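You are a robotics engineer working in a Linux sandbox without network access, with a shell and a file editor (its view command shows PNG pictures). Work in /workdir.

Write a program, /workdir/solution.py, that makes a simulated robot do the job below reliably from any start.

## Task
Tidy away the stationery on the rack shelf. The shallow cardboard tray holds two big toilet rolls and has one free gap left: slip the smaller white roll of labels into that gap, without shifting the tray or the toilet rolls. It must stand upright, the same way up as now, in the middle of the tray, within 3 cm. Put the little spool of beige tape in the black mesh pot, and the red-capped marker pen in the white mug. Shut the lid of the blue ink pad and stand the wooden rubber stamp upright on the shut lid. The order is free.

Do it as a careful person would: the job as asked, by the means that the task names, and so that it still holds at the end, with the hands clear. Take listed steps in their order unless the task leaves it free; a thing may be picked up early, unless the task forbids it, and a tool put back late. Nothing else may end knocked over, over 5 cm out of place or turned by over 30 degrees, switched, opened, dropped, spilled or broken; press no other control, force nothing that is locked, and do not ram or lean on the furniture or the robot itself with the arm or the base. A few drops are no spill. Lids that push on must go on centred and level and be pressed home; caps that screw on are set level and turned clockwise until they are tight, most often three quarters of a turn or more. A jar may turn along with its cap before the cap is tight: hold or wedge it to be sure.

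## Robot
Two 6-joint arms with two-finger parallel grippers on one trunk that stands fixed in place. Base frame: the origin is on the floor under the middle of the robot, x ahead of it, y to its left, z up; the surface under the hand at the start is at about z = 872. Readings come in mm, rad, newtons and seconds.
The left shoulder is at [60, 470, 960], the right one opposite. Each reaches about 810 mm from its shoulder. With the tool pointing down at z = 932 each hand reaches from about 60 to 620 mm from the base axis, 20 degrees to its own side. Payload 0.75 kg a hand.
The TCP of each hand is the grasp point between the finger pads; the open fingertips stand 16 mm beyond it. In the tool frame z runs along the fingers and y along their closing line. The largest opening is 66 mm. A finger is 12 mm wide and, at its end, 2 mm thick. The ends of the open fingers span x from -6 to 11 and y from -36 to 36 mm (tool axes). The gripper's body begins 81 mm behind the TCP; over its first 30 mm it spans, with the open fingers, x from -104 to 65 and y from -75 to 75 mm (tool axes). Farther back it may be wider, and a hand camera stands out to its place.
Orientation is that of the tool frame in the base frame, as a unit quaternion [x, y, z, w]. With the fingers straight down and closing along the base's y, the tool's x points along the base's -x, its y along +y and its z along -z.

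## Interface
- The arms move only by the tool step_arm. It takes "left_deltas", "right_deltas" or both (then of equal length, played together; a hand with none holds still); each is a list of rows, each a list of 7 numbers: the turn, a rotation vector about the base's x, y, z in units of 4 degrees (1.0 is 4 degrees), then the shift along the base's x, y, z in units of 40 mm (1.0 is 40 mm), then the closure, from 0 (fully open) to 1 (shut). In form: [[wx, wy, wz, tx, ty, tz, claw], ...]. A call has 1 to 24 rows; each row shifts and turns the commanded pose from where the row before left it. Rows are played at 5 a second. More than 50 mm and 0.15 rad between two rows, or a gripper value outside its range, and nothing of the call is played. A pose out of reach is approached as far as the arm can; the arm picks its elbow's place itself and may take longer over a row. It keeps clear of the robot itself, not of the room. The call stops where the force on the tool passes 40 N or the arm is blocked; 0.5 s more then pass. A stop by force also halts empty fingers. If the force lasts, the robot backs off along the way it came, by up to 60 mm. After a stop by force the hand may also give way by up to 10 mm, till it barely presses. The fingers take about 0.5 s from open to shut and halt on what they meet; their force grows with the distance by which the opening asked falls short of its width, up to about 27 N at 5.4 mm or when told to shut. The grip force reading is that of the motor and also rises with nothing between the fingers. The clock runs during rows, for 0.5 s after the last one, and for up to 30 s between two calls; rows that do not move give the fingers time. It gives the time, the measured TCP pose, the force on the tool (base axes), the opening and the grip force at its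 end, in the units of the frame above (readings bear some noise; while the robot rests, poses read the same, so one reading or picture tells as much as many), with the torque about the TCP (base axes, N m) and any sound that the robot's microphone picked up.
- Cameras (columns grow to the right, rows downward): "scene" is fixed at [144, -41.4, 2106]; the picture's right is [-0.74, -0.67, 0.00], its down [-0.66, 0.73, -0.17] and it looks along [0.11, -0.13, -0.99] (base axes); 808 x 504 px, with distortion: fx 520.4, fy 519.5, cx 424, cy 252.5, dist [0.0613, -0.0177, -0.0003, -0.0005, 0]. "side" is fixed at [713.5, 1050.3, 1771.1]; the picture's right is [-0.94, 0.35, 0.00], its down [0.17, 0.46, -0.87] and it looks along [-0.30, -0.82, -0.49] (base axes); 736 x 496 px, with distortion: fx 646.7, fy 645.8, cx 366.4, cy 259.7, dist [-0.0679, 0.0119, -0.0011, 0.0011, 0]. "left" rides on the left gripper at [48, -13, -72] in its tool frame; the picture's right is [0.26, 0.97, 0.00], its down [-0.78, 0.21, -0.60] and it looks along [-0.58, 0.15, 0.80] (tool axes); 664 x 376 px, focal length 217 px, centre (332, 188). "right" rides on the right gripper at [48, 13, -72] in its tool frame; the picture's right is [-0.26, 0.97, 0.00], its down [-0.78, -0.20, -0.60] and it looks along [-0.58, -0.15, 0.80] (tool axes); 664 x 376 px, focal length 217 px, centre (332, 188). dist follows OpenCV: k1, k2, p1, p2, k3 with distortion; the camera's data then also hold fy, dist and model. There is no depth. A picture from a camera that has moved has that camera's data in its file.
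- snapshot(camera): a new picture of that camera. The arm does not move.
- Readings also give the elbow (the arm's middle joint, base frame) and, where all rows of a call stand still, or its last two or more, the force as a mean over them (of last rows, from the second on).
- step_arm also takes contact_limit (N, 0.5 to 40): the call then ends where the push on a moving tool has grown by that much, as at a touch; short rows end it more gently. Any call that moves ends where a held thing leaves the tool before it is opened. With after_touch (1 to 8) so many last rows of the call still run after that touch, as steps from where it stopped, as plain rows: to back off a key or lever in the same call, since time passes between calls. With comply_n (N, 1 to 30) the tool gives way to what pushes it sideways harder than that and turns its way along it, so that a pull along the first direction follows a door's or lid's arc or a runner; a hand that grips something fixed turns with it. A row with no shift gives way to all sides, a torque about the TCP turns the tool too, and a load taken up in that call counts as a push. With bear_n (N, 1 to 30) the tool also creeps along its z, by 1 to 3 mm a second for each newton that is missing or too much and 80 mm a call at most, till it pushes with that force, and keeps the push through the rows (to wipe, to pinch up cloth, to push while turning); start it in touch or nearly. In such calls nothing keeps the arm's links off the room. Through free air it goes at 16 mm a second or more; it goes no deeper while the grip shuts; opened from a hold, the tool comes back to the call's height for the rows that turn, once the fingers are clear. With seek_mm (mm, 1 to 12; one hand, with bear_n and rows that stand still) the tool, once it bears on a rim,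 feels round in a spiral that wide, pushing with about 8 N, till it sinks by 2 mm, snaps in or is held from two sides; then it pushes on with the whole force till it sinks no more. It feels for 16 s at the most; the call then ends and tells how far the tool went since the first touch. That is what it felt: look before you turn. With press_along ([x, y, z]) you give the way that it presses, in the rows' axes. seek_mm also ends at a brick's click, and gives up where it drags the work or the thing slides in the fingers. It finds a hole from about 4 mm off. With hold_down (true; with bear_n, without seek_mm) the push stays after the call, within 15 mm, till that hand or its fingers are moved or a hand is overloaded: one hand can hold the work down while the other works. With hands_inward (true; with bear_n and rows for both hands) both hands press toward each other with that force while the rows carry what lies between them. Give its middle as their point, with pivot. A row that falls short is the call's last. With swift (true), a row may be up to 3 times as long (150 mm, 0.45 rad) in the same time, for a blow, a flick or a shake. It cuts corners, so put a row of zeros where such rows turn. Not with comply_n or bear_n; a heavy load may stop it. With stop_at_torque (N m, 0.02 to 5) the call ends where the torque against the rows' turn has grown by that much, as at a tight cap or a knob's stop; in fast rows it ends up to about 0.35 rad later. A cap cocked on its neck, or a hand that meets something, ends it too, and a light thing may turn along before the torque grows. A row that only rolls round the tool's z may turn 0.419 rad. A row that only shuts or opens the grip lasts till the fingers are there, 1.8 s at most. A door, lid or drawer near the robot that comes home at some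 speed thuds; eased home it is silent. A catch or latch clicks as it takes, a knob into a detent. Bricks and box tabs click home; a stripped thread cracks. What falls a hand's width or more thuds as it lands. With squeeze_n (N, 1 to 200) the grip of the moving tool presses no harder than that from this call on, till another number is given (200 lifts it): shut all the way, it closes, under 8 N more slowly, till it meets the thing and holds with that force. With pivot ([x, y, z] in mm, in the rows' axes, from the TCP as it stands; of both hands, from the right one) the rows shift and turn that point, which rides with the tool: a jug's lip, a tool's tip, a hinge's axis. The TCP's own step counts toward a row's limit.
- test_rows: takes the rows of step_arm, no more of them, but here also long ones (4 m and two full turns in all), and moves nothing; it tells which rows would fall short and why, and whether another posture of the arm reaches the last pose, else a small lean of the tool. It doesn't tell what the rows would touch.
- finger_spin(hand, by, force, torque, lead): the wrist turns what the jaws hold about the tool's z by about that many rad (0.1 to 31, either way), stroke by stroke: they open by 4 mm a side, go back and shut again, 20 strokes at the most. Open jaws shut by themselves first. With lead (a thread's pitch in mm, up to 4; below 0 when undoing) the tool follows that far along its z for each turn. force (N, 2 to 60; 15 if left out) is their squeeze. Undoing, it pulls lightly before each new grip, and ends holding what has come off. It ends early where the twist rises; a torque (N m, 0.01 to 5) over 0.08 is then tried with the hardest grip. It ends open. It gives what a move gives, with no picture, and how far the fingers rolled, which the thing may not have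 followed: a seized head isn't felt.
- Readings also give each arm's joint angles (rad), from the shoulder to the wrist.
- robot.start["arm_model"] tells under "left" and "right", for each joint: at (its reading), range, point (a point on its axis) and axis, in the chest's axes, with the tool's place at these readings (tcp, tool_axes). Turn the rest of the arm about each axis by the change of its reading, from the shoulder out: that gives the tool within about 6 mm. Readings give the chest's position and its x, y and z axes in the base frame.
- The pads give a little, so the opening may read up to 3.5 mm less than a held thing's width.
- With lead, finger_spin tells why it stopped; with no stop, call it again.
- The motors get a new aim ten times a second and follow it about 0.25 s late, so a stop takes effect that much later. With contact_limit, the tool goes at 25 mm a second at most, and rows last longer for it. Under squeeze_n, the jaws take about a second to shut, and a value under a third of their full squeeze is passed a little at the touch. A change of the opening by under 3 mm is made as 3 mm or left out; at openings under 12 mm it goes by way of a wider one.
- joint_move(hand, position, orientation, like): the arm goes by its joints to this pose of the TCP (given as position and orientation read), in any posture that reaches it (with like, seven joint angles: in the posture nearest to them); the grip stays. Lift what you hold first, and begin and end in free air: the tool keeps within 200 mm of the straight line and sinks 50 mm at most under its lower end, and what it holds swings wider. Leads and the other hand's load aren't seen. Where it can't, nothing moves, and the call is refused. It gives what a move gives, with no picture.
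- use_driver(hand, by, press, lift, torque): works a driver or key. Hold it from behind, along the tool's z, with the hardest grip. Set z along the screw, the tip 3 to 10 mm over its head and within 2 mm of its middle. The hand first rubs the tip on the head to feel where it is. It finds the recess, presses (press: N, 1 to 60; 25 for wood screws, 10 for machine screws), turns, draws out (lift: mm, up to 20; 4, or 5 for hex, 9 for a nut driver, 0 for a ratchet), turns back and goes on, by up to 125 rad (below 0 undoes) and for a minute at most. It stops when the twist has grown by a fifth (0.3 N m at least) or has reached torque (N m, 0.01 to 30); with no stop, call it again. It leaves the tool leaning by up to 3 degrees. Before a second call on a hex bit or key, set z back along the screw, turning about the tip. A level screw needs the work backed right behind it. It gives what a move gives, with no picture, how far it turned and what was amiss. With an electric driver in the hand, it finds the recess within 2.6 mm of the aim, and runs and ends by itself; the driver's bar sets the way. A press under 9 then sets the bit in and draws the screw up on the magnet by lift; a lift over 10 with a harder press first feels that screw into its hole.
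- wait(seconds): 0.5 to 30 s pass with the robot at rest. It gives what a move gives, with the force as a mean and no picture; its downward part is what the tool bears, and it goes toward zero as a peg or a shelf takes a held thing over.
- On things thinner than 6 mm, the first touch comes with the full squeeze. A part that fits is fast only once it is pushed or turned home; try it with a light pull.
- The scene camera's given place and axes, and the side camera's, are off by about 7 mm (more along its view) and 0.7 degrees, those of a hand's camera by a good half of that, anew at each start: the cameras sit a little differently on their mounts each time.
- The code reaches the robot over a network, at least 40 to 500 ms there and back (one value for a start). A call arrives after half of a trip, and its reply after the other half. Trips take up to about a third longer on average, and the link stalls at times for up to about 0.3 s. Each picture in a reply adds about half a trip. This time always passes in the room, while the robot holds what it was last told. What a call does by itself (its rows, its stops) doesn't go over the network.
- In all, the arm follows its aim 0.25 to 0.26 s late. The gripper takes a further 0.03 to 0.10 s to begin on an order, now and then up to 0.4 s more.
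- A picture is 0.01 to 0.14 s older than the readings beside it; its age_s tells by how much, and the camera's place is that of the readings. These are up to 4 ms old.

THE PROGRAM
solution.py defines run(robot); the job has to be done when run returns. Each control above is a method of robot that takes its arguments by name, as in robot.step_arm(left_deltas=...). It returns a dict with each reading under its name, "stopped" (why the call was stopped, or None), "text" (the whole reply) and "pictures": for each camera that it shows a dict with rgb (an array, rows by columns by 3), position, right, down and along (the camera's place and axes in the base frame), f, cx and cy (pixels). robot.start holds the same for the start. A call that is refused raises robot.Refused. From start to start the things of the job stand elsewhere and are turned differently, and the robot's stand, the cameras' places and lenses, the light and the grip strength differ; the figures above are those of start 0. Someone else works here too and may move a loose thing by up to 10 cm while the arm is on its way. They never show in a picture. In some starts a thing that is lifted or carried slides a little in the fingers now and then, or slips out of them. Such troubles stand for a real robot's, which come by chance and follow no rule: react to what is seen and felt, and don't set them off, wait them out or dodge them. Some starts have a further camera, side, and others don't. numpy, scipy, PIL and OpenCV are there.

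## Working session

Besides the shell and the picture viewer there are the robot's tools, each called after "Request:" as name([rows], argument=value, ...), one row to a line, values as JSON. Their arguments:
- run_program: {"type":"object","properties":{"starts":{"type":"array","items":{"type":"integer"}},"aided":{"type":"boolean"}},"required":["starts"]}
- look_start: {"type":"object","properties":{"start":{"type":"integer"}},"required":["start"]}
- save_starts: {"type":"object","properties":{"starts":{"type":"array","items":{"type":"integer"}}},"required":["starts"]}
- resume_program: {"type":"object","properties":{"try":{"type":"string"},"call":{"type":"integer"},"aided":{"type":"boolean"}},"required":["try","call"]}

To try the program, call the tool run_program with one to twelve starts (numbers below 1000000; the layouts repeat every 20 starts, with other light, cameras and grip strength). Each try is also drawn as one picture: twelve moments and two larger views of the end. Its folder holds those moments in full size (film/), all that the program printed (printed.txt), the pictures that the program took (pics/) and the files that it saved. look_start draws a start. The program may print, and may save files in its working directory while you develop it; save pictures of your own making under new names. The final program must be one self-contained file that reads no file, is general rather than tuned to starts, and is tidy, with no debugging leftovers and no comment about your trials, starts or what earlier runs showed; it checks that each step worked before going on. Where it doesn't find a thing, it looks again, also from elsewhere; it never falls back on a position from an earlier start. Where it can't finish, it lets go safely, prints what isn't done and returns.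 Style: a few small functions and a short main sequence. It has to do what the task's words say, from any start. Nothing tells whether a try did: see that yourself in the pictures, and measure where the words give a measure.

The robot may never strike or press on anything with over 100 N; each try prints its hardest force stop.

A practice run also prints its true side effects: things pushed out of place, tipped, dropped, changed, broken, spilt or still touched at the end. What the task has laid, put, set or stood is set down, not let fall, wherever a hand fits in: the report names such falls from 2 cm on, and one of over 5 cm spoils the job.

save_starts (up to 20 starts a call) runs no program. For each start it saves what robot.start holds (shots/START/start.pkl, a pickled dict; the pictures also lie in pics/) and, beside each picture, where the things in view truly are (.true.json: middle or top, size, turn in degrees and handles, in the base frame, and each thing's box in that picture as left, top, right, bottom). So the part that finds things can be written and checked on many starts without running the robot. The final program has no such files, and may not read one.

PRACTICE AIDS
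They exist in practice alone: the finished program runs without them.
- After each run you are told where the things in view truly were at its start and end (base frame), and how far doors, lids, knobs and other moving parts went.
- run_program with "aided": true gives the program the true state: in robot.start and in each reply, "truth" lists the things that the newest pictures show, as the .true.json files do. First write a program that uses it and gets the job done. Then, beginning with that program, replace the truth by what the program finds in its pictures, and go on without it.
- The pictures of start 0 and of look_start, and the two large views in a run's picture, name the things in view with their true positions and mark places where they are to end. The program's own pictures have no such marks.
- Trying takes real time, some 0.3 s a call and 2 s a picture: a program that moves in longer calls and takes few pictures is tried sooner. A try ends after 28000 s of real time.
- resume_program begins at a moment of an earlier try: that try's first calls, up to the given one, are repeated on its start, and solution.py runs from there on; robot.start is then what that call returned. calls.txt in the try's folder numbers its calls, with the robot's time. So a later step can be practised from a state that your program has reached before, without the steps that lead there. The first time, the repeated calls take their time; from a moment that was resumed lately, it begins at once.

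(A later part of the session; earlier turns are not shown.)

```bash
cd /workdir && ls && wc -l src/*.py && cat sw.py
```

```text
__pycache__
at.py
bench.py
build.sh
cache.py
cal1.py
cal2.py
cal3.py
cal4.py
cor.py
dbg_tail.py
dev.py
e1.py
e2.py
ed.py
ev.py
far.py
far2.py
fr.py
fr2.py
fr3.py
fr4.py
hd.py
hd2.py
hint.py
id1.py
id2.py
id3.py
id4.py
id5.py
id6.py
inhand.py
lb.py
my
nud.py
off.py
pb.py
pb2.py
pb3.py
pics
plot.py
pm.py
pm2.py
pm3.py
probe_head.py
q1.py
q2.py
r1.py
r2.py
r3.py
replay.py
runs
seek.py
sheet.py
shots
smoke.py
solution.py
src
start0
sw.py
t1.py
t10.py
t11.py
t2.py
t3.py
t4.py
t5.py
t6.py
t7.py
t8.py
t9.py
tr.py
  264 src/a_shapes.py
  149 src/b1_vision.py
   32 src/b2_filter.py
   80 src/c_arm_model.py
  161 src/d_arm.py
  247 src/e_world.py
  174 src/f_handling.py
  247 src/g_job.py
 1354 total
from at import *
import json,cv2,glob,time
globals().update({k:ns[k] for k in 'placed frame Outline UP shifted box View best_pose finger_hulls DEG about_y PADS apart'.split()})
def scores(w,arm):
    held,lens,shifts=np.linalg.inv(arm.grasp()),arm.lens(),box(*3*[range(-6,7,3)])
    poses=[np.linalg.inv(lens)@frame(PADS,about_y(a*DEG))@shifted(held,-PADS) for a in (0,*range(-132,-11,6),*range(12,133,6))]
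    b,_=best_pose(w.view,arm.load,poses[:1],shifts,.25); s,p=best_pose(w.view,arm.load,poses[1:],shifts,.4)
    return b,s,np.degrees(ns['between'](held,lens@p)[4])
def pic(run,n):
    j=json.load(open(f'runs/{run}/pics/{n:03d}_right.json')); j['rgb']=cv2.imread(f'runs/{run}/pics/{n:03d}_right.png')[:,:,::-1]; return j
for n,w,arm,T in looks('033_start216',lambda l:l['n']==170): pass
for n in (199,202,206,208,213,216,221,224,226,228):
    w.view=View(pic('030_start216',n)); w.view.cover([placed(np.linalg.inv(arm.lens()),h) for h in finger_hulls(16)])
    t0=time.time(); print(n,'%.2f %.2f %.0f'%scores(w,arm),end=' | ')
print(time.time()-t0); R={}
for run in sorted(glob.glob('runs/02[349]_*')):
    for n,w,arm,T in looks(run[5:],lambda l:l['load'] is not None):
        R.setdefault(arm.load.name,[]).append((*scores(w,arm),run[-3:],n,arm.load.clarity))
for k,r in R.items():
    print(k,len(r),'own pct',np.percentile([x[0] for x in r],[5,25,50]),'worst',' '.join('%.2f/%.2f@%.0f(%s:%d)'%x[:5] for x in sorted(r,key=lambda x:max(.62*x[5],x[0]+.15)-x[1])[:4]))
```

```bash
cd /workdir && cat src/a_shapes.py src/b1_vision.py
```

```text
"""Tidy the stationery on the rack shelf.

Each thing is a small 3-D model whose outlines are fitted to the hand cameras' pictures. One Kalman
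filter holds the places of the things and the errors of the arms, so moves are planned in true
coordinates. Lengths are in mm, poses are 4 x 4 matrices.
"""
from dataclasses import dataclass
from itertools import product

import cv2
import numpy as np
from scipy.linalg import block_diag
from scipy.optimize import differential_evolution
from scipy.spatial import ConvexHull
from scipy.spatial.transform import Rotation

SHELF = 872.0
WORK_AREA = np.array([(160, -760), (735, 330)])
UP = np.array([0.0, 0.0, 1.0])
PADS = np.array([5.3, 0.0, 9.0])  # the middle between the finger pads, in the tool frame
DEG = np.pi / 180


# ---------------------------------------------------------------- geometry

def spin(vector):
    return cv2.Rodrigues(np.asarray(vector, float))[0]


def about_x(angle):
    return spin((angle, 0, 0))


def about_y(angle):
    return spin((0, angle, 0))


def about_z(angle):
    return spin((0, 0, angle))


def frame(position=(0, 0, 0), axes=np.eye(3)):
    pose = np.eye(4)
    pose[:3, :3], pose[:3, 3] = axes, position
    return pose


def placed(pose, points):
    return np.asarray(points, float) @ pose[:3, :3].T + pose[:3, 3]


def shifted(pose, shift):
    return frame(pose[:3, 3] + shift, pose[:3, :3])


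def heading_of(pose):
    return np.arctan2(pose[1, 0], pose[0, 0])


def between(start, goal):
    """Shift and rotation vector that lead from one pose to the other."""
    turn = Rotation.from_matrix(goal[:3, :3] @ start[:3, :3].T).as_rotvec()
    return np.r_[goal[:3, 3] - start[:3, 3], turn]


def apart(start, goal, lever):
    """How far apart two poses are, with a turn counted at the end of a lever."""
    return np.linalg.norm(between(start, goal) * (1, 1, 1, lever, lever, lever))


def moved(pose, twist):
    return frame(pose[:3, 3] + twist[:3], spin(twist[3:]) @ pose[:3, :3])


def unit(vector):
    return vector / (np.linalg.norm(vector, axis=-1, keepdims=True) + 1e-9)


def box(xs, ys, zs):
    """All combinations of the coordinates: the corners of a box, or a grid."""
    return np.array(list(product(xs, ys, zs)), float)


def lathe(*rings, count=40):
    """Corners of a round body given as (radius, height) rings."""
    angles = np.arange(count) * 2 * np.pi / count
    return np.array([(r * np.cos(a), r * np.sin(a), z) for r, z in rings for a in angles])


def disc(radius, top):
    return lathe((radius, top - 0.2), (radius, top))


def rod(radius, start, end):
    """Corners of a round rod that lies on the shelf along x."""
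    return lathe((radius, start), (radius, end), count=20)[:, ::-1] + (0, 0, PEN_AXIS)


def skin(hulls, spacing):
    """Points all over the surfaces of convex bodies."""
    weights = np.array([(i, j, 14 - i - j) for i in range(15) for j in range(15 - i)]) / 14
    points = np.vstack([*hulls, *((weights @ c[ConvexHull(c).simplices]).reshape(-1, 3) for c in hulls)])
    return points[np.unique(points // spacing, axis=0, return_index=True)[1]]


# ---------------------------------------------------------------- models

def tint(rgb):
    """Log brightness, yellowness and redness; their differences hardly depend on the light."""
    mix = np.float32([[0.13, 0.5, 1.0], [0.13, 0.5, -1.0], [0.13, -1.0, 0.0]])
    return np.log(np.asarray(rgb, np.float32) + 20) @ mix


STEEL, PAPER, GREY, BLACK = (110, 120, 127), (170, 173, 171), (94, 96, 93), (46, 47, 50)
CORE, CARD, WOOD, BEIGE = (45, 37, 27), (83, 69, 51), (120, 101, 80), (149, 140, 104)
RED, BLUE, INK, SHADED = (131, 61, 61), (27, 37, 73), (24, 25, 28), (130, 131, 129)
PEN_AXIS, ANY_YAW = 8.75, range(0, 360, 15)
PEN_ENDS = frame((-23, 0, PEN_AXIS), about_y(90 * DEG)), frame((110.6, 0, PEN_AXIS), about_y(-90 * DEG))
SHUT, UPRIGHT, OPEN, FLAT = 0, 88, 100, 180


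class Part:
    """A convex piece of a thing. A clear part hides nothing; an unlined one shows no outline of its own."""

    def __init__(self, corners, colour, clear=False, lined=True):
        self.corners, self.tint, self.clear, self.lined = corners, tint(colour), clear, lined
        self.planes = np.unique(ConvexHull(corners).equations.round(4), axis=0)
        self.centre = corners.mean(0)
        self.reach = np.linalg.norm(corners - self.centre, axis=1).max()

    def depth(self, eye, rays):
        """How far along each ray the part is met; infinite for a miss."""
        depths, aim = np.full(len(rays), np.inf), self.centre - eye
        close = (rays @ aim) ** 2 > (aim @ aim - self.reach ** 2) * np.einsum('ij,ij->i', rays, rays)
        if close.any():
            slope = self.planes[:, :3] @ rays[close].T + 1e-9
            crossing = -(self.planes[:, :3] @ eye + self.planes[:, 3])[:, None] / slope
            near = np.where(slope < 0, crossing, 0).max(0)
            depths[close] = np.where(near < np.where(slope > 0, crossing, np.inf).min(0), near, np.inf)
        return depths


class Thing:
    """A rigid model with its origin on the shelf.

    `clarity` is the support that a picture of it usually gives. A thing that is not round has `yaws` to try,
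    and its first part's colour at the height `key`. Once disturbed, it may have come to rest otherwise:
    `upsets` lists the parts, pose and yaws for that. `solids` and `hollow` tell where a hand cannot go."""

    def __init__(self, name, parts, clarity=0.8, yaws=(0,), key=None, upsets=(), solids=None, hollow=None):
        self.name, self.parts, self.clarity, self.key = name, parts, clarity, key
        self.rests, self.solids, self.hollow = [(parts, np.eye(4), yaws), *upsets], solids, hollow
        self.base = self.slot = self.holder = None
        self.missing, self.handled, self.stowed = True, False, False
        self.hints, self.missed_at, self.tried = [], [], []

    def hulls(self):
        return [part.corners for part in self.solids or self.parts]

    def distance(self, points):
        """Distance of points, given in the thing's frame, from its material."""
        gaps = np.min([(p.planes[:, :3] @ points.T + p.planes[:, 3:]).max(0) for p in self.solids or self.parts], 0)
        if self.hollow:
            radius, floor = self.hollow
            gaps = np.maximum(gaps, np.minimum(radius - np.hypot(*points[:, :2].T), points[:, 2] - floor))
        return gaps


def toilet_roll():
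    body = Part(lathe((56, 4), (56, 100), (55.4, 101.8)), PAPER)
    floor = Part(lathe((88, 0), (88, 4), count=12), CARD, lined=False)
    return Thing('toilet roll', [body, Part(disc(20.3, 102), CORE), floor], 0.68, solids=[body])


def label_roll():
    parts = [Part(lathe((33.2, 0), (33.2, 51.8)), PAPER), Part(disc(11.6, 52), CORE)]
    return Thing('label roll', parts, 0.75, upsets=[(parts, frame(13.5 * UP, about_x(24 * DEG)), ANY_YAW[::2])])


def tape_spool():
    pin = Part(lathe((3.9, 0), (3.9, 42), count=12), PAPER)
    parts = [Part(lathe((25, 11), (25, 30.6)), BEIGE), Part(disc(12.9, 31), PAPER), pin]
    return Thing('tape spool', parts, 0.82, upsets=[(parts, frame((0, 14, 1.8), about_x(27.5 * DEG)), ANY_YAW)])


def pen_pot():
    foot, rim = Part(lathe((39.6, 0), (39.6, 9)), BLACK), Part(lathe((40.1, 91.5), (40.1, 98)), BLACK, clear=True)
    with_margin = Part(lathe((40, 0), (52, 70), (52, 98)), BLACK)
    return Thing('mesh pot', [foot, rim], 0.62, solids=[with_margin], hollow=(37.5, 5))


def mug():
    body = Part(lathe((35, 0), (38, 6), (39.4, 94.8)), PAPER)
    any_handle = Part(lathe((50, 20), (77, 45), (77, 70), (60, 86), count=16), PAPER)
    return Thing('mug', [body, Part(disc(35.7, 95), GREY)], 0.52, solids=[body, any_handle], hollow=(34.5, 10))


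def mug_handle(yaw):
    loop = lathe((25.5, -7), (29, -3.5), (29, 3.5), (25.5, 7), count=20)
    pose = frame(axes=about_z(yaw)) @ frame((47, 0, 55), about_x(90 * DEG))
    return Thing('handle', [Part(placed(pose, loop), SHADED)])


def marker_pen():
    """The origin is under the middle of the cap, and x points to the tail."""
    parts = [Part(rod(8.6, -23, 24.4), RED), Part(rod(8.25, 24.4, 103.4), PAPER), Part(rod(8, 103.4, 110.6), RED)]
    yaws = range(0, 360, 5)
    propped = frame(5 * UP, about_y(-14 * DEG)), frame(27 * UP, about_y(14 * DEG))
    return Thing('marker pen', parts, yaws=yaws, key=PEN_AXIS, upsets=[(parts, rest, yaws) for rest in propped])


def rubber_stamp():
    block = np.vstack([box((-30.2, 30.2), (-14.3, 14.3), (3, 15.5)), box((-29, 29), (-13, 13), [17])])
    knob = lathe((7.6, 38), (13, 51), (15.2, 57), (15.5, 62), (14.5, 67.5), (11, 72.5), (4.6, 76.8), count=20)
    neck = lathe((7, 17), (7.6, 38), count=12)
    parts = [Part(corners, WOOD) for corners in (block, knob, neck)]
    toppled = (frame((0, 62, 14.3), about_x(89 * DEG)), frame((0, 59, -4), about_x(71 * DEG)),
               frame((-59, 0, 34), about_y(108 * DEG)))
    return Thing('stamp', parts, yaws=ANY_YAW[:12], key=62, upsets=[(parts, rest, ANY_YAW) for rest in toppled])


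def lid_frame(angle):
    """The ink pad's hinge runs along x; the shut lid points from it along -y."""
    return frame((0, 36, 9), about_x(-angle * DEG))


PAD_FORMS = {angle: [Part(box((-54.5, 54.5), (-36, 36), (0, 8.5)), BLUE),
                     Part(placed(lid_frame(angle), box((-54.5, 54.5), (-71.7, 0.5), (0, 7))), BLUE)]
             for angle in (SHUT, UPRIGHT, OPEN, FLAT)}


def ink_pad():
    upsets = [(PAD_FORMS[angle], np.eye(4), range(-48, 49, 8)) for angle in (SHUT, UPRIGHT, FLAT)]
    return Thing('ink pad', PAD_FORMS[OPEN], yaws=range(0, 360, 8), key=9, upsets=upsets)


def cardboard_tray():
    walls = [box(xs, ys, (0, 30)) for xs, ys in (((-150, 150), (-80, -77)), ((-150, 150), (77, 80)),
                                                 ((-150, -147), (-80, 80)), ((147, 150), (-80, 80)))]
    return Thing('tray', [Part(c, CARD) for c in walls + [box((-150, 150), (-80, 80), (0, 4))]])


def rack():
    """The goods at the back of the shelf and the rack's sides."""
    zones = (((635, 900), (-400, 500), (0, 108)), ((550, 900), (130, 500), (0, 108)),
             ((100, 900), (-900, -765), (0, 400)), ((100, 900), (535, 700), (0, 400)))
    return Thing('rack', [Part(box(*zone), STEEL) for zone in zones])


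def finger_hulls(opening):
    """The tips, shafts and roots of the two fingers, in the tool frame."""
    sections = [(16, (0.4, 10.2), (-0.45, 1.15)), (-6, (-7.4, 14.7), (1.7, 10.6)), (-27, (-20, 20), (3.5, 21)),
                (-42, (-27, 29), (4.5, 25)), (-60, (-20, 24), (5.5, 27))]
    return [np.vstack([box(xs, side * (opening / 2 + np.array(ys)), [z]) for z, xs, ys in sections[a:b]])
            for a, b in ((0, 2), (1, 3), (2, 5)) for side in (-1, 1)]


def gripper_skin(opening):
    """Points on the fingers, their carriage and rail, the motor, the cameras and the wrist."""
    carriage = box((-20, 20), (-opening / 2 - 26, opening / 2 + 26), (-82, -60))
    body = [box((-37, 29), (-75, 75), (-96, -70)), box((-113, 12), (-28, 28), (-130, -90)),
            box((40, 61), (-21, 21), (-92, -71))]
    wrist = box((-42, 42), (-42, 42), (-240, -127))
    return np.vstack([skin(finger_hulls(opening), 6), skin([carriage, *body], 12), skin([wrist], 25)])


# ---------------------------------------------------------------- pictures

class View:
    """A hand camera's picture. All points and poses given to it are in the camera's frame."""

    def __init__(self, picture):
        tints = cv2.GaussianBlur(tint(picture['rgb']), (0, 0), 0.7)
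        self.image = np.dstack([tints, np.ones_like(tints[..., 0])])
        self.focal, self.centre = picture['f'], np.array([picture['cx'], picture['cy']]) - 0.5

    def pixels(self, points):
        return points[..., :2] / np.maximum(points[..., 2:], 3) * self.focal + self.centre

    def rays(self, pixels):
        return np.c_[(pixels - self.centre) / self.focal, np.ones(len(pixels))]

    def cover(self, hulls):
        free = np.ones(self.image.shape[:2], np.uint8)
        for corners in hulls:
            cv2.fillConvexPoly(free, cv2.convexHull(self.pixels(corners).astype(np.int32)), 0)
        self.image[..., 3] = cv2.erode(free, np.ones((5, 5)))

    def at(self, pixels):
        """The tints at these pixels, and whether they are in free view."""
        values = cv2.remap(self.image, pixels.astype(np.float32), None, cv2.INTER_LINEAR)
        return values[..., :3], values[..., 3] > 0.99

    def contrast(self, pixels, normals, width):
        (inside, free), (outside, also_free) = self.at(pixels - width * normals), self.at(pixels + width * normals)
        return inside - outside, free & also_free

    def area(self, corners, colour):
        """How many square mm of a colour show within the outline of a convex body."""
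        region = np.zeros(self.image.shape[:2], np.uint8)
        cv2.fillConvexPoly(region, cv2.convexHull(self.pixels(corners).astype(np.int32)), 1)
        hues = self.image[region * self.image[..., 3] > 0][:, 1:3] - tint(STEEL)[1:]
        count = np.sum(likeness(hues, (tint(colour) - tint(STEEL))[1:]) > 0.85)
        return count * (corners[:, 2].mean() / self.focal) ** 2


def likeness(seen, expected):
    """1 for equal contrasts, 0 for unrelated ones, -1 for opposite ones."""
    size = np.einsum('...i,...i', seen, seen) + np.einsum('...i,...i', expected, expected)
    return 2 * np.einsum('...i,...i', seen, expected) / (size + 0.001)


def first_hits(rays, scene):
    """The depth and the tint of the first opaque part on each ray."""
    nearest, tints = np.full(len(rays), np.inf), np.tile(tint(STEEL), (len(rays), 1))
    for thing, pose in scene:
        eye, local = -pose[:3, 3] @ pose[:3, :3], rays @ pose[:3, :3]
        for part in thing.parts:
            if not part.clear:
                depth = part.depth(eye, local)
                tints[depth < nearest] = part.tint
                nearest = np.minimum(nearest, depth)
    return nearest, tints


def silhouette(view, corners, spacing=3.0):
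    """Points along the outline of a convex body, and the outline's outward normals in the picture."""
    order = cv2.convexHull(view.pixels(corners).astype(np.float32), returnPoints=False).ravel()
    ring = corners[np.r_[order, order[0]]]
    lengths = np.r_[0, np.cumsum(np.linalg.norm(np.diff(ring, axis=0), axis=1))]
    stations = np.arange(spacing / 2, lengths[-1], spacing)
    points = np.stack([np.interp(stations, lengths, column) for column in ring.T], 1)
    along = unit(np.diff(view.pixels(ring), axis=0))[np.searchsorted(lengths, stations) - 1]
    return points, along[:, ::-1] * (1, -1)


class Outline:
    """The edges that a thing would show at a pose, among other things."""

    def __init__(self, view, thing, pose, others=()):
        parts = [part for part in thing.parts if part.lined]
        pieces = [silhouette(view, placed(pose, part.corners)) for part in parts]
        points, normals = (np.vstack(column) for column in zip(*pieces))
        tints = np.repeat([part.tint for part in parts], [len(p) for p, _ in pieces], 0)
        outside = view.rays(view.pixels(points) + 0.8 * normals)
        depth, behind = first_hits(outside, [(thing, pose)])
        own = (depth > points[:, 2] - 3) & (np.abs(tints - behind).sum(1) > 0.03)
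        self.size = max(own.sum(), 1)
        depth, behind = first_hits(outside[own], [(thing, pose), *others])
        shown = (depth > points[own, 2] - 3) & (points[own, 2] > 15)
        self.view, self.points, self.normals = view, points[own][shown], normals[own][shown]
        self.contrasts = (tints[own] - behind)[shown]

    def support(self, shifts=np.zeros((1, 3)), width=2.0):
        """For each shift: how well the picture bears the outline out, and the share of it in view."""
        if not len(self.points):
            return np.zeros((2, len(shifts)))
        width = np.hypot(width, 0.8 * self.view.focal / self.points[:, 2:])
        seen, free = self.view.contrast(self.view.pixels(self.points + shifts[:, None]), self.normals, width)
        count, match = free.sum(1), likeness(seen, self.contrasts)
        return (match * np.abs(match) * free).sum(1) / (count + 0.05 * self.size), count / self.size

    def offsets(self, reach):
        """How many pixels along its normal each point's edge lies, and how far that can be trusted."""
        steps = np.arange(-reach - 1, reach + 1.1, 0.5)
        normals = self.normals[:, None]
        pixels = self.view.pixels(self.points)[:, None] + steps[:, None] * normals
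        slope = np.linalg.norm(self.view.contrast(pixels, normals, 0.7)[0] * (2, 1, 1), axis=2)
        seen, free = self.view.contrast(pixels, normals, 1.8)
        before, here, after = slope[:, :-2], slope[:, 1:-1], slope[:, 2:]
        quality = (likeness(seen, self.contrasts[:, None]).clip(0) + 0.3) * np.minimum(slope / 0.12, 1) * free
        quality = quality[:, 1:-1] * (here >= before) * (here > after)
        best = np.arange(len(quality)), np.argmax(quality * np.exp(-0.5 * (steps[1:-1] / reach) ** 2), 1)
        fine = 0.25 * (before - after)[best] / np.minimum((before - 2 * here + after)[best], -1e-6)
        return steps[1:-1][best[1]] + np.clip(fine, -0.5, 0.5), quality[best] / 1.3

    def gradients(self, origin):
        """Pixels that each point moves along its normal for a twist of the thing about `origin`."""
        depth = self.points[:, 2:]
        slant = -(self.normals * self.points[:, :2]).sum(1, keepdims=True) / depth
        by_shift = np.c_[self.normals, slant] * self.view.focal / depth
        return np.c_[by_shift, np.cross(self.points - origin, by_shift)]


def best_pose(view, thing, poses, shifts, in_view, others=()):
    """The best support among these poses, each with these shifts and that share in view, and the pose that has it."""
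    best = -1, None
    for pose in poses:
        support, share = Outline(view, thing, pose, others).support(shifts)
        scores = support * (share > in_view)
        if scores.max() > best[0]:
            best = scores.max(), shifted(pose, shifts[scores.argmax()])
    return best


def fit_outline(view, thing, pose, spread, others, start):
    """Fit a thing's pose, expected at `pose` with covariance `spread`, from `start` on.

    Returns the twist from `pose` to the fit and the information that the picture gives about it."""
    twist, information = between(pose, start), np.zeros((6, 6))
    for reach in (7, 5, 3, 2, 2):
        now = moved(pose, twist)
        outline = Outline(view, thing, now, others)
        if len(outline.points) < 8:
            break
        (offsets, trust), gradients = outline.offsets(reach), outline.gradients(now[:3, 3])
        offsets = offsets + gradients @ twist
        noise = np.hypot(1.2, 0.8 * view.focal / outline.points[:, 2])
        for scale in (1, 0.5, 0.3):
            weights = trust / noise ** 2 / (1 + ((offsets - gradients @ twist) / (scale * reach)) ** 2)
            information = gradients.T @ (gradients * weights[:, None])
            twist = np.linalg.solve(np.eye(6) + spread @ information, spread @ gradients.T @ (weights * offsets))
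    return twist, information
```

```bash
cd /workdir && cat src/b2_filter.py src/c_arm_model.py src/d_arm.py
```

```text
class Filter:
    """Kalman filter over slots of six numbers."""

    def __init__(self):
        self.mean, self.cov = np.zeros(0), np.zeros((0, 0))

    def add(self, cov):
        self.mean, self.cov = np.r_[self.mean, np.zeros(6)], block_diag(self.cov, cov)
        return slice(len(self.mean) - 6, len(self.mean))

    def fade(self, slot, keep, sigma):
        """Keep a share of what is known about a slot, whose spread is otherwise `sigma`."""
        self.mean[slot] *= keep
        self.cov[slot] *= keep
        self.cov[:, slot] *= keep
        self.cov[slot, slot] += np.diag((1 - keep ** 2) * np.square(sigma))

    def jacobian(self, pose_of, slots):
        base, matrix = pose_of(), np.zeros((6, len(self.mean)))
        for i in np.r_[slots]:
            self.mean[i] += 1e-4
            matrix[:, i] = between(base, pose_of()) / 1e-4
            self.mean[i] -= 1e-4
        return matrix

    def update(self, jacobian, spread, twist, information):
        gain = self.cov @ jacobian.T
        self.mean += gain @ np.linalg.solve(spread, twist)
        self.cov -= gain @ np.linalg.solve(np.eye(6) + information @ spread, information) @ gain.T
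        self.cov = (self.cov + self.cov.T) / 2


# ---------------------------------------------------------------- arms

class Setback(Exception):
    """A step went wrong and has to be tried again."""


class Lost(Setback):
    """A thing is nowhere to be seen."""


def succeeds(action, *arguments):
    try:
        action(*arguments)
    except Setback as setback:
        print('setback:', setback)
        return False
    return True


def tool_axes(heading, tilt=0.0, roll=0.0):
    """The fingers point down, tilted toward the heading."""
    return about_z(heading) @ about_y(np.pi - tilt) @ about_z(roll)


def camera_pose(picture):
    axes = np.array([picture['right'], picture['down'], picture['along']]).T
    return frame(picture['position'], Rotation.from_matrix(axes).as_matrix())


class Chain:
    """Kinematics of one arm: waist, shoulder, elbow and a wrist of roll, pitch and roll."""

    RANGE = np.array([(-2.0, -1.6, 0.3, -2.6, 0.35, -2.92), (2.0, 1.17, 3.0, 2.6, 2.12, 2.92)])
    BEND = np.array([0, 0.196, -0.196, 0, 0, 0])

    def __init__(self, model, chest):
        shoulder, elbow, wrist, tcp = np.array([model['point'][i] for i in (1, 3, 5)] + [model['tcp']])
        self.shoulder = shoulder + chest
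        self.upper, self.fore, self.hand = np.linalg.norm([elbow - shoulder, wrist - elbow, tcp - wrist], axis=1)

    def pose(self, joints):
        waist, shoulder, elbow, roll, pitch, twist = joints + self.BEND
        upper = about_z(waist) @ about_y(shoulder)
        fore = upper @ about_y(elbow)
        tool = fore @ about_z(roll) @ about_y(pitch) @ about_z(twist)
        return frame(self.shoulder + self.upper * upper[:, 2] + self.fore * fore[:, 2] + self.hand * tool[:, 2], tool)

    def to_wrist(self, pose):
        return pose[:3, 3] - self.hand * pose[:3, 2] - self.shoulder

    def joints(self, pose):
        """The elbow-up joint angles for a pose; out of reach, the elbow is straight."""
        x, y, z = self.to_wrist(pose)
        cosine = (x * x + y * y + z * z - self.upper ** 2 - self.fore ** 2) / (2 * self.upper * self.fore)
        waist, elbow = np.arctan2(y, x), np.arccos(min(cosine, 1))
        shoulder = np.arctan2(np.hypot(x, y), z) - np.arctan2(self.fore * np.sin(elbow),
                                                              self.upper + self.fore * np.cos(elbow))
        wrist = (about_z(waist) @ about_y(shoulder + elbow)).T @ pose[:3, :3]
        return np.array([waist, shoulder, elbow, np.arctan2(wrist[1, 2], wrist[0, 2]),
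                         np.arccos(np.clip(wrist[2, 2], -1, 1)), np.arctan2(wrist[2, 1], -wrist[2, 0])]) - self.BEND

    def dead_band(self, joints):
        """How far the command leads each joint when it falls and when it rises; friction grows with the load."""
        shoulder = 0.7 + 0.003 * np.hypot(*self.to_wrist(self.pose(joints))[:2])
        return np.array([(-0.12, -shoulder, -0.65, -0.12, -0.15, -0.15), (0.12, 0, 0, 0.12, 0.15, 0.15)]) * DEG

    def overreach(self, pose):
        return np.linalg.norm(self.to_wrist(pose)) - (self.upper + self.fore - 20)

    def within_reach(self, pose):
        """The pose, leaned outward about the TCP as far as it takes to reach it."""
        for _ in range(6):
            if self.overreach(pose) < 0.2:
                break
            lever = np.cross(pose[:3, 2], unit(self.to_wrist(pose)))
            angle = min(self.overreach(pose) / (self.hand * np.linalg.norm(lever) + 1), 0.3)
            pose = moved(pose, np.r_[0, 0, 0, angle * unit(lever)])
        return pose


class Arm:
    """An arm that is asked for true poses: it allows for its joints' offsets and dead bands."""

    OFFSETS = np.array([1.5, 1.5, 2, 4, 4, 4]) * DEG
    DRIFT = np.array([2, 2, 2, 0.35 * DEG, 0.35 * DEG, 0.35 * DEG])
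    MOUNT = np.array([4, 4, 4, 0.3 * DEG, 0.3 * DEG, 0.3 * DEG])
    WIDE, ALOFT = 66.0, SHELF + 125

    def __init__(self, robot, side, belief):
        self.robot, self.side, self.belief = robot, side, belief
        model, chest = robot.start['arm_model'][side], np.array(robot.start['chest position'])
        self.chain = Chain(model, chest)
        tool = frame(chest + model['tcp'], Rotation.from_matrix(np.transpose(model['tool_axes'])).as_matrix())
        self.nominal_mount = np.linalg.inv(tool) @ camera_pose(robot.start['pictures'][side])
        self.home = frame(self.chain.shoulder + (230, 0, 190), tool_axes(0))
        self.joints, self.opening = self.chain.joints(tool), robot.start[side + '_grip_width']
        self.wind_up, self.closure, self.calibrations, self.load = np.zeros(6), 0.0, 0, None
        self.offsets = belief.add(self.offset_spread())
        self.drift, self.mount = belief.add(np.diag(self.DRIFT ** 2)), belief.add(np.diag(self.MOUNT ** 2))
        hulls = finger_hulls(self.opening)
        self.fingers = Thing('fingers', [Part(c, INK, lined=i < 2) for i, c in enumerate(hulls[:4])], 1.1)
        self.fingers.base, self.fingers.slot, self.fingers.holder = np.eye(4), belief.add(np.zeros((6, 6))), self

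    def offset_spread(self):
        """The joints may be off by degrees, but in such a way that the TCP stays within millimetres."""
        working = np.array([0, 0.4, 1.2, 0, 1.5, 0])
        levers = np.array([between(self.chain.pose(working), self.chain.pose(working + step))[:3] / 1e-3
                           for step in 1e-3 * np.eye(6)])
        return np.linalg.inv(np.diag(self.OFFSETS ** -2) + levers @ levers.T / 4 ** 2)

    def pose(self, joints=None):
        joints = self.joints if joints is None else joints
        return moved(self.chain.pose(joints + self.belief.mean[self.offsets]), self.belief.mean[self.drift])

    def solve(self, pose):
        return self.chain.joints(moved(pose, -self.belief.mean[self.drift])) - self.belief.mean[self.offsets]

    def lens(self):
        """The camera's pose in the tool frame."""
        return moved(self.nominal_mount, self.belief.mean[self.mount])

    def camera(self):
        return self.pose() @ self.lens()

    def grasp(self):
        """The tool's pose in the frame of the thing that it holds."""
        return np.linalg.inv(moved(self.load.base, self.belief.mean[self.load.slot]))

    def note(self, reading):
        """Take in a new reading of the tool's pose."""
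        self.belief.fade(self.drift, np.exp(-apart(self.chain.pose(self.joints), reading, 150) / 250), self.DRIFT)
        self.joints = self.chain.joints(reading)

    def view(self):
        picture = self.robot.snapshot(camera=self.side)['pictures'][self.side]
        self.note(camera_pose(picture) @ np.linalg.inv(self.nominal_mount))
        return View(picture)

    def play(self, rows, **options):
        for first in range(0, len(rows), 24):
            try:
                reply = self.robot.step_arm(**{self.side + '_deltas': rows[first:first + 24]}, **options)
            except self.robot.Refused as refusal:
                raise Setback(refusal) from None
            axes = Rotation.from_quat(reply[self.side + '_orientation']).as_matrix()
            self.note(frame(reply[self.side + '_position'], axes))
            self.opening = reply[self.side + '_grip_width']
            if reply['stopped']:
                self.wind_up = np.zeros(6)
            if self.load and self.closure == 1 and self.opening < 2.5:
                lost, self.load = self.load, None
                lost.base, lost.holder, lost.missing = self.pose() @ lost.base, None, True
                raise Setback(f'the {lost.name} has slipped out of the fingers')
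            if reply['stopped']:
                raise Setback(reply['stopped'])

    def follow(self, poses):
        """Pass through poses; each joint's command leads it by its dead band."""
        rows, aim = [], self.chain.pose(self.joints + self.wind_up)
        targets = np.array([self.solve(pose) for pose in poses])
        changes = np.diff([self.joints, *targets], axis=0)
        if np.abs(changes).max() > 1:
            raise Setback('the way would flip the wrist')
        for joints, change in zip(targets, changes):
            low, high = self.chain.dead_band(joints)
            self.wind_up = np.clip(self.wind_up + change * (high - low) / (0.08 * DEG), low, high)
            twist = between(aim, self.chain.pose(joints + self.wind_up))
            count = int(max(np.linalg.norm(twist[:3]) / 42, np.linalg.norm(twist[3:]) / 0.14)) + 1
            rows += count * [[*(twist[3:] / (4 * DEG * count)), *(twist[:3] / (40 * count)), self.closure]]
            aim = moved(aim, twist)
        self.play(rows + [[0, 0, 0, 0, 0, 0, self.closure]])

    def grip(self, opening):
        """Set the fingers; a stop by force halts them, so they are then told again."""
        self.closure = 1 - opening / self.WIDE
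        rows = 2 * [[0, 0, 0, 0, 0, 0, self.closure]]
        if not succeeds(self.play, rows):
            self.play(rows)

    def line(self, goal, pace=20):
        """Go straight, by `pace` mm a row."""
        start = self.pose()
        twist, count = between(start, goal), int(apart(start, goal, 150) / pace) + 1
        self.follow([self.chain.within_reach(moved(start, twist * (k + 1) / count)) for k in range(count)])

    def settle(self, goal, pace=20, tolerance=1.3, limits=(10, 5, 5)):
        """Go straight, then take up what the joints' friction has left, more gently after an overshoot.

        A move that falls short by its limit has met something. A stretched arm is less exact."""
        aim = goal
        for limit in limits:
            way = unit(between(self.pose(), aim)[:3])
            self.line(aim, pace)
            miss, short = between(self.pose(), goal)[:3], between(self.pose(), aim)[:3] @ way
            exactness = np.sin(min(self.joints[2] + Chain.BEND[2], np.pi / 2))
            if np.linalg.norm(miss) * exactness < tolerance:
                break
            if short * exactness > limit:
                raise Setback('something holds the hand up')
            aim = goal if short > 0 else shifted(goal, -0.3 * miss)

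    def land(self, goal):
        """Come down to a pose; the last millimetres are the most exact when they are gone separately."""
        self.settle(shifted(goal, 15 * UP), 20, 2)
        self.line(shifted(goal, 6 * UP), 6)
        self.settle(goal, 4)

    def aloft(self, pose):
        """The pose, raised till hand and load pass over everything on the shelf, even if the load swings down."""
        points = [*finger_hulls(self.opening), box((-113, 61), (-28, 28), [-90]), box((-37, 29), (-75, 75), [-70])]
        load = placed(np.linalg.inv(self.grasp()), np.vstack(self.load.hulls())) if self.load else PADS[None]
        points, swing = np.vstack([*points, load]), np.linalg.norm((load - PADS)[:, ::2], axis=1).max()
        for _ in range(3):
            lowest = min(placed(pose, points)[:, 2].min(), placed(pose, PADS)[2] - swing + 15)
            pose = self.chain.within_reach(shifted(pose, max(self.ALOFT - lowest, 0) * UP))
        return pose

    def travel(self, goal):
        """Rise, then swing over to the place above the goal."""
        if self.aloft(self.pose())[2, 3] > self.pose()[2, 3] + 8:
            self.line(self.aloft(self.pose()))
        end = self.solve(self.aloft(goal))
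        count = int(np.abs((end - self.joints) / (0.06, 0.07, 0.1, 0.12, 0.12, 0.13)).max() + 0.9)
        if count:
            self.follow([self.aloft(self.pose(joints)) for joints in np.linspace(self.joints, end, count + 1)[1:]])

    def withdraw(self):
        """Rise clear of everything and open the fingers wide."""
        self.travel(self.pose())
        if self.closure:
            self.grip(self.WIDE)

    def back_off(self):
        """Let go of whatever the fingers may have caught, and only then withdraw."""
        if self.closure == 1:
            succeeds(self.grip, self.opening + 12)
        for _ in range(2):
            if succeeds(self.withdraw):
                break
```

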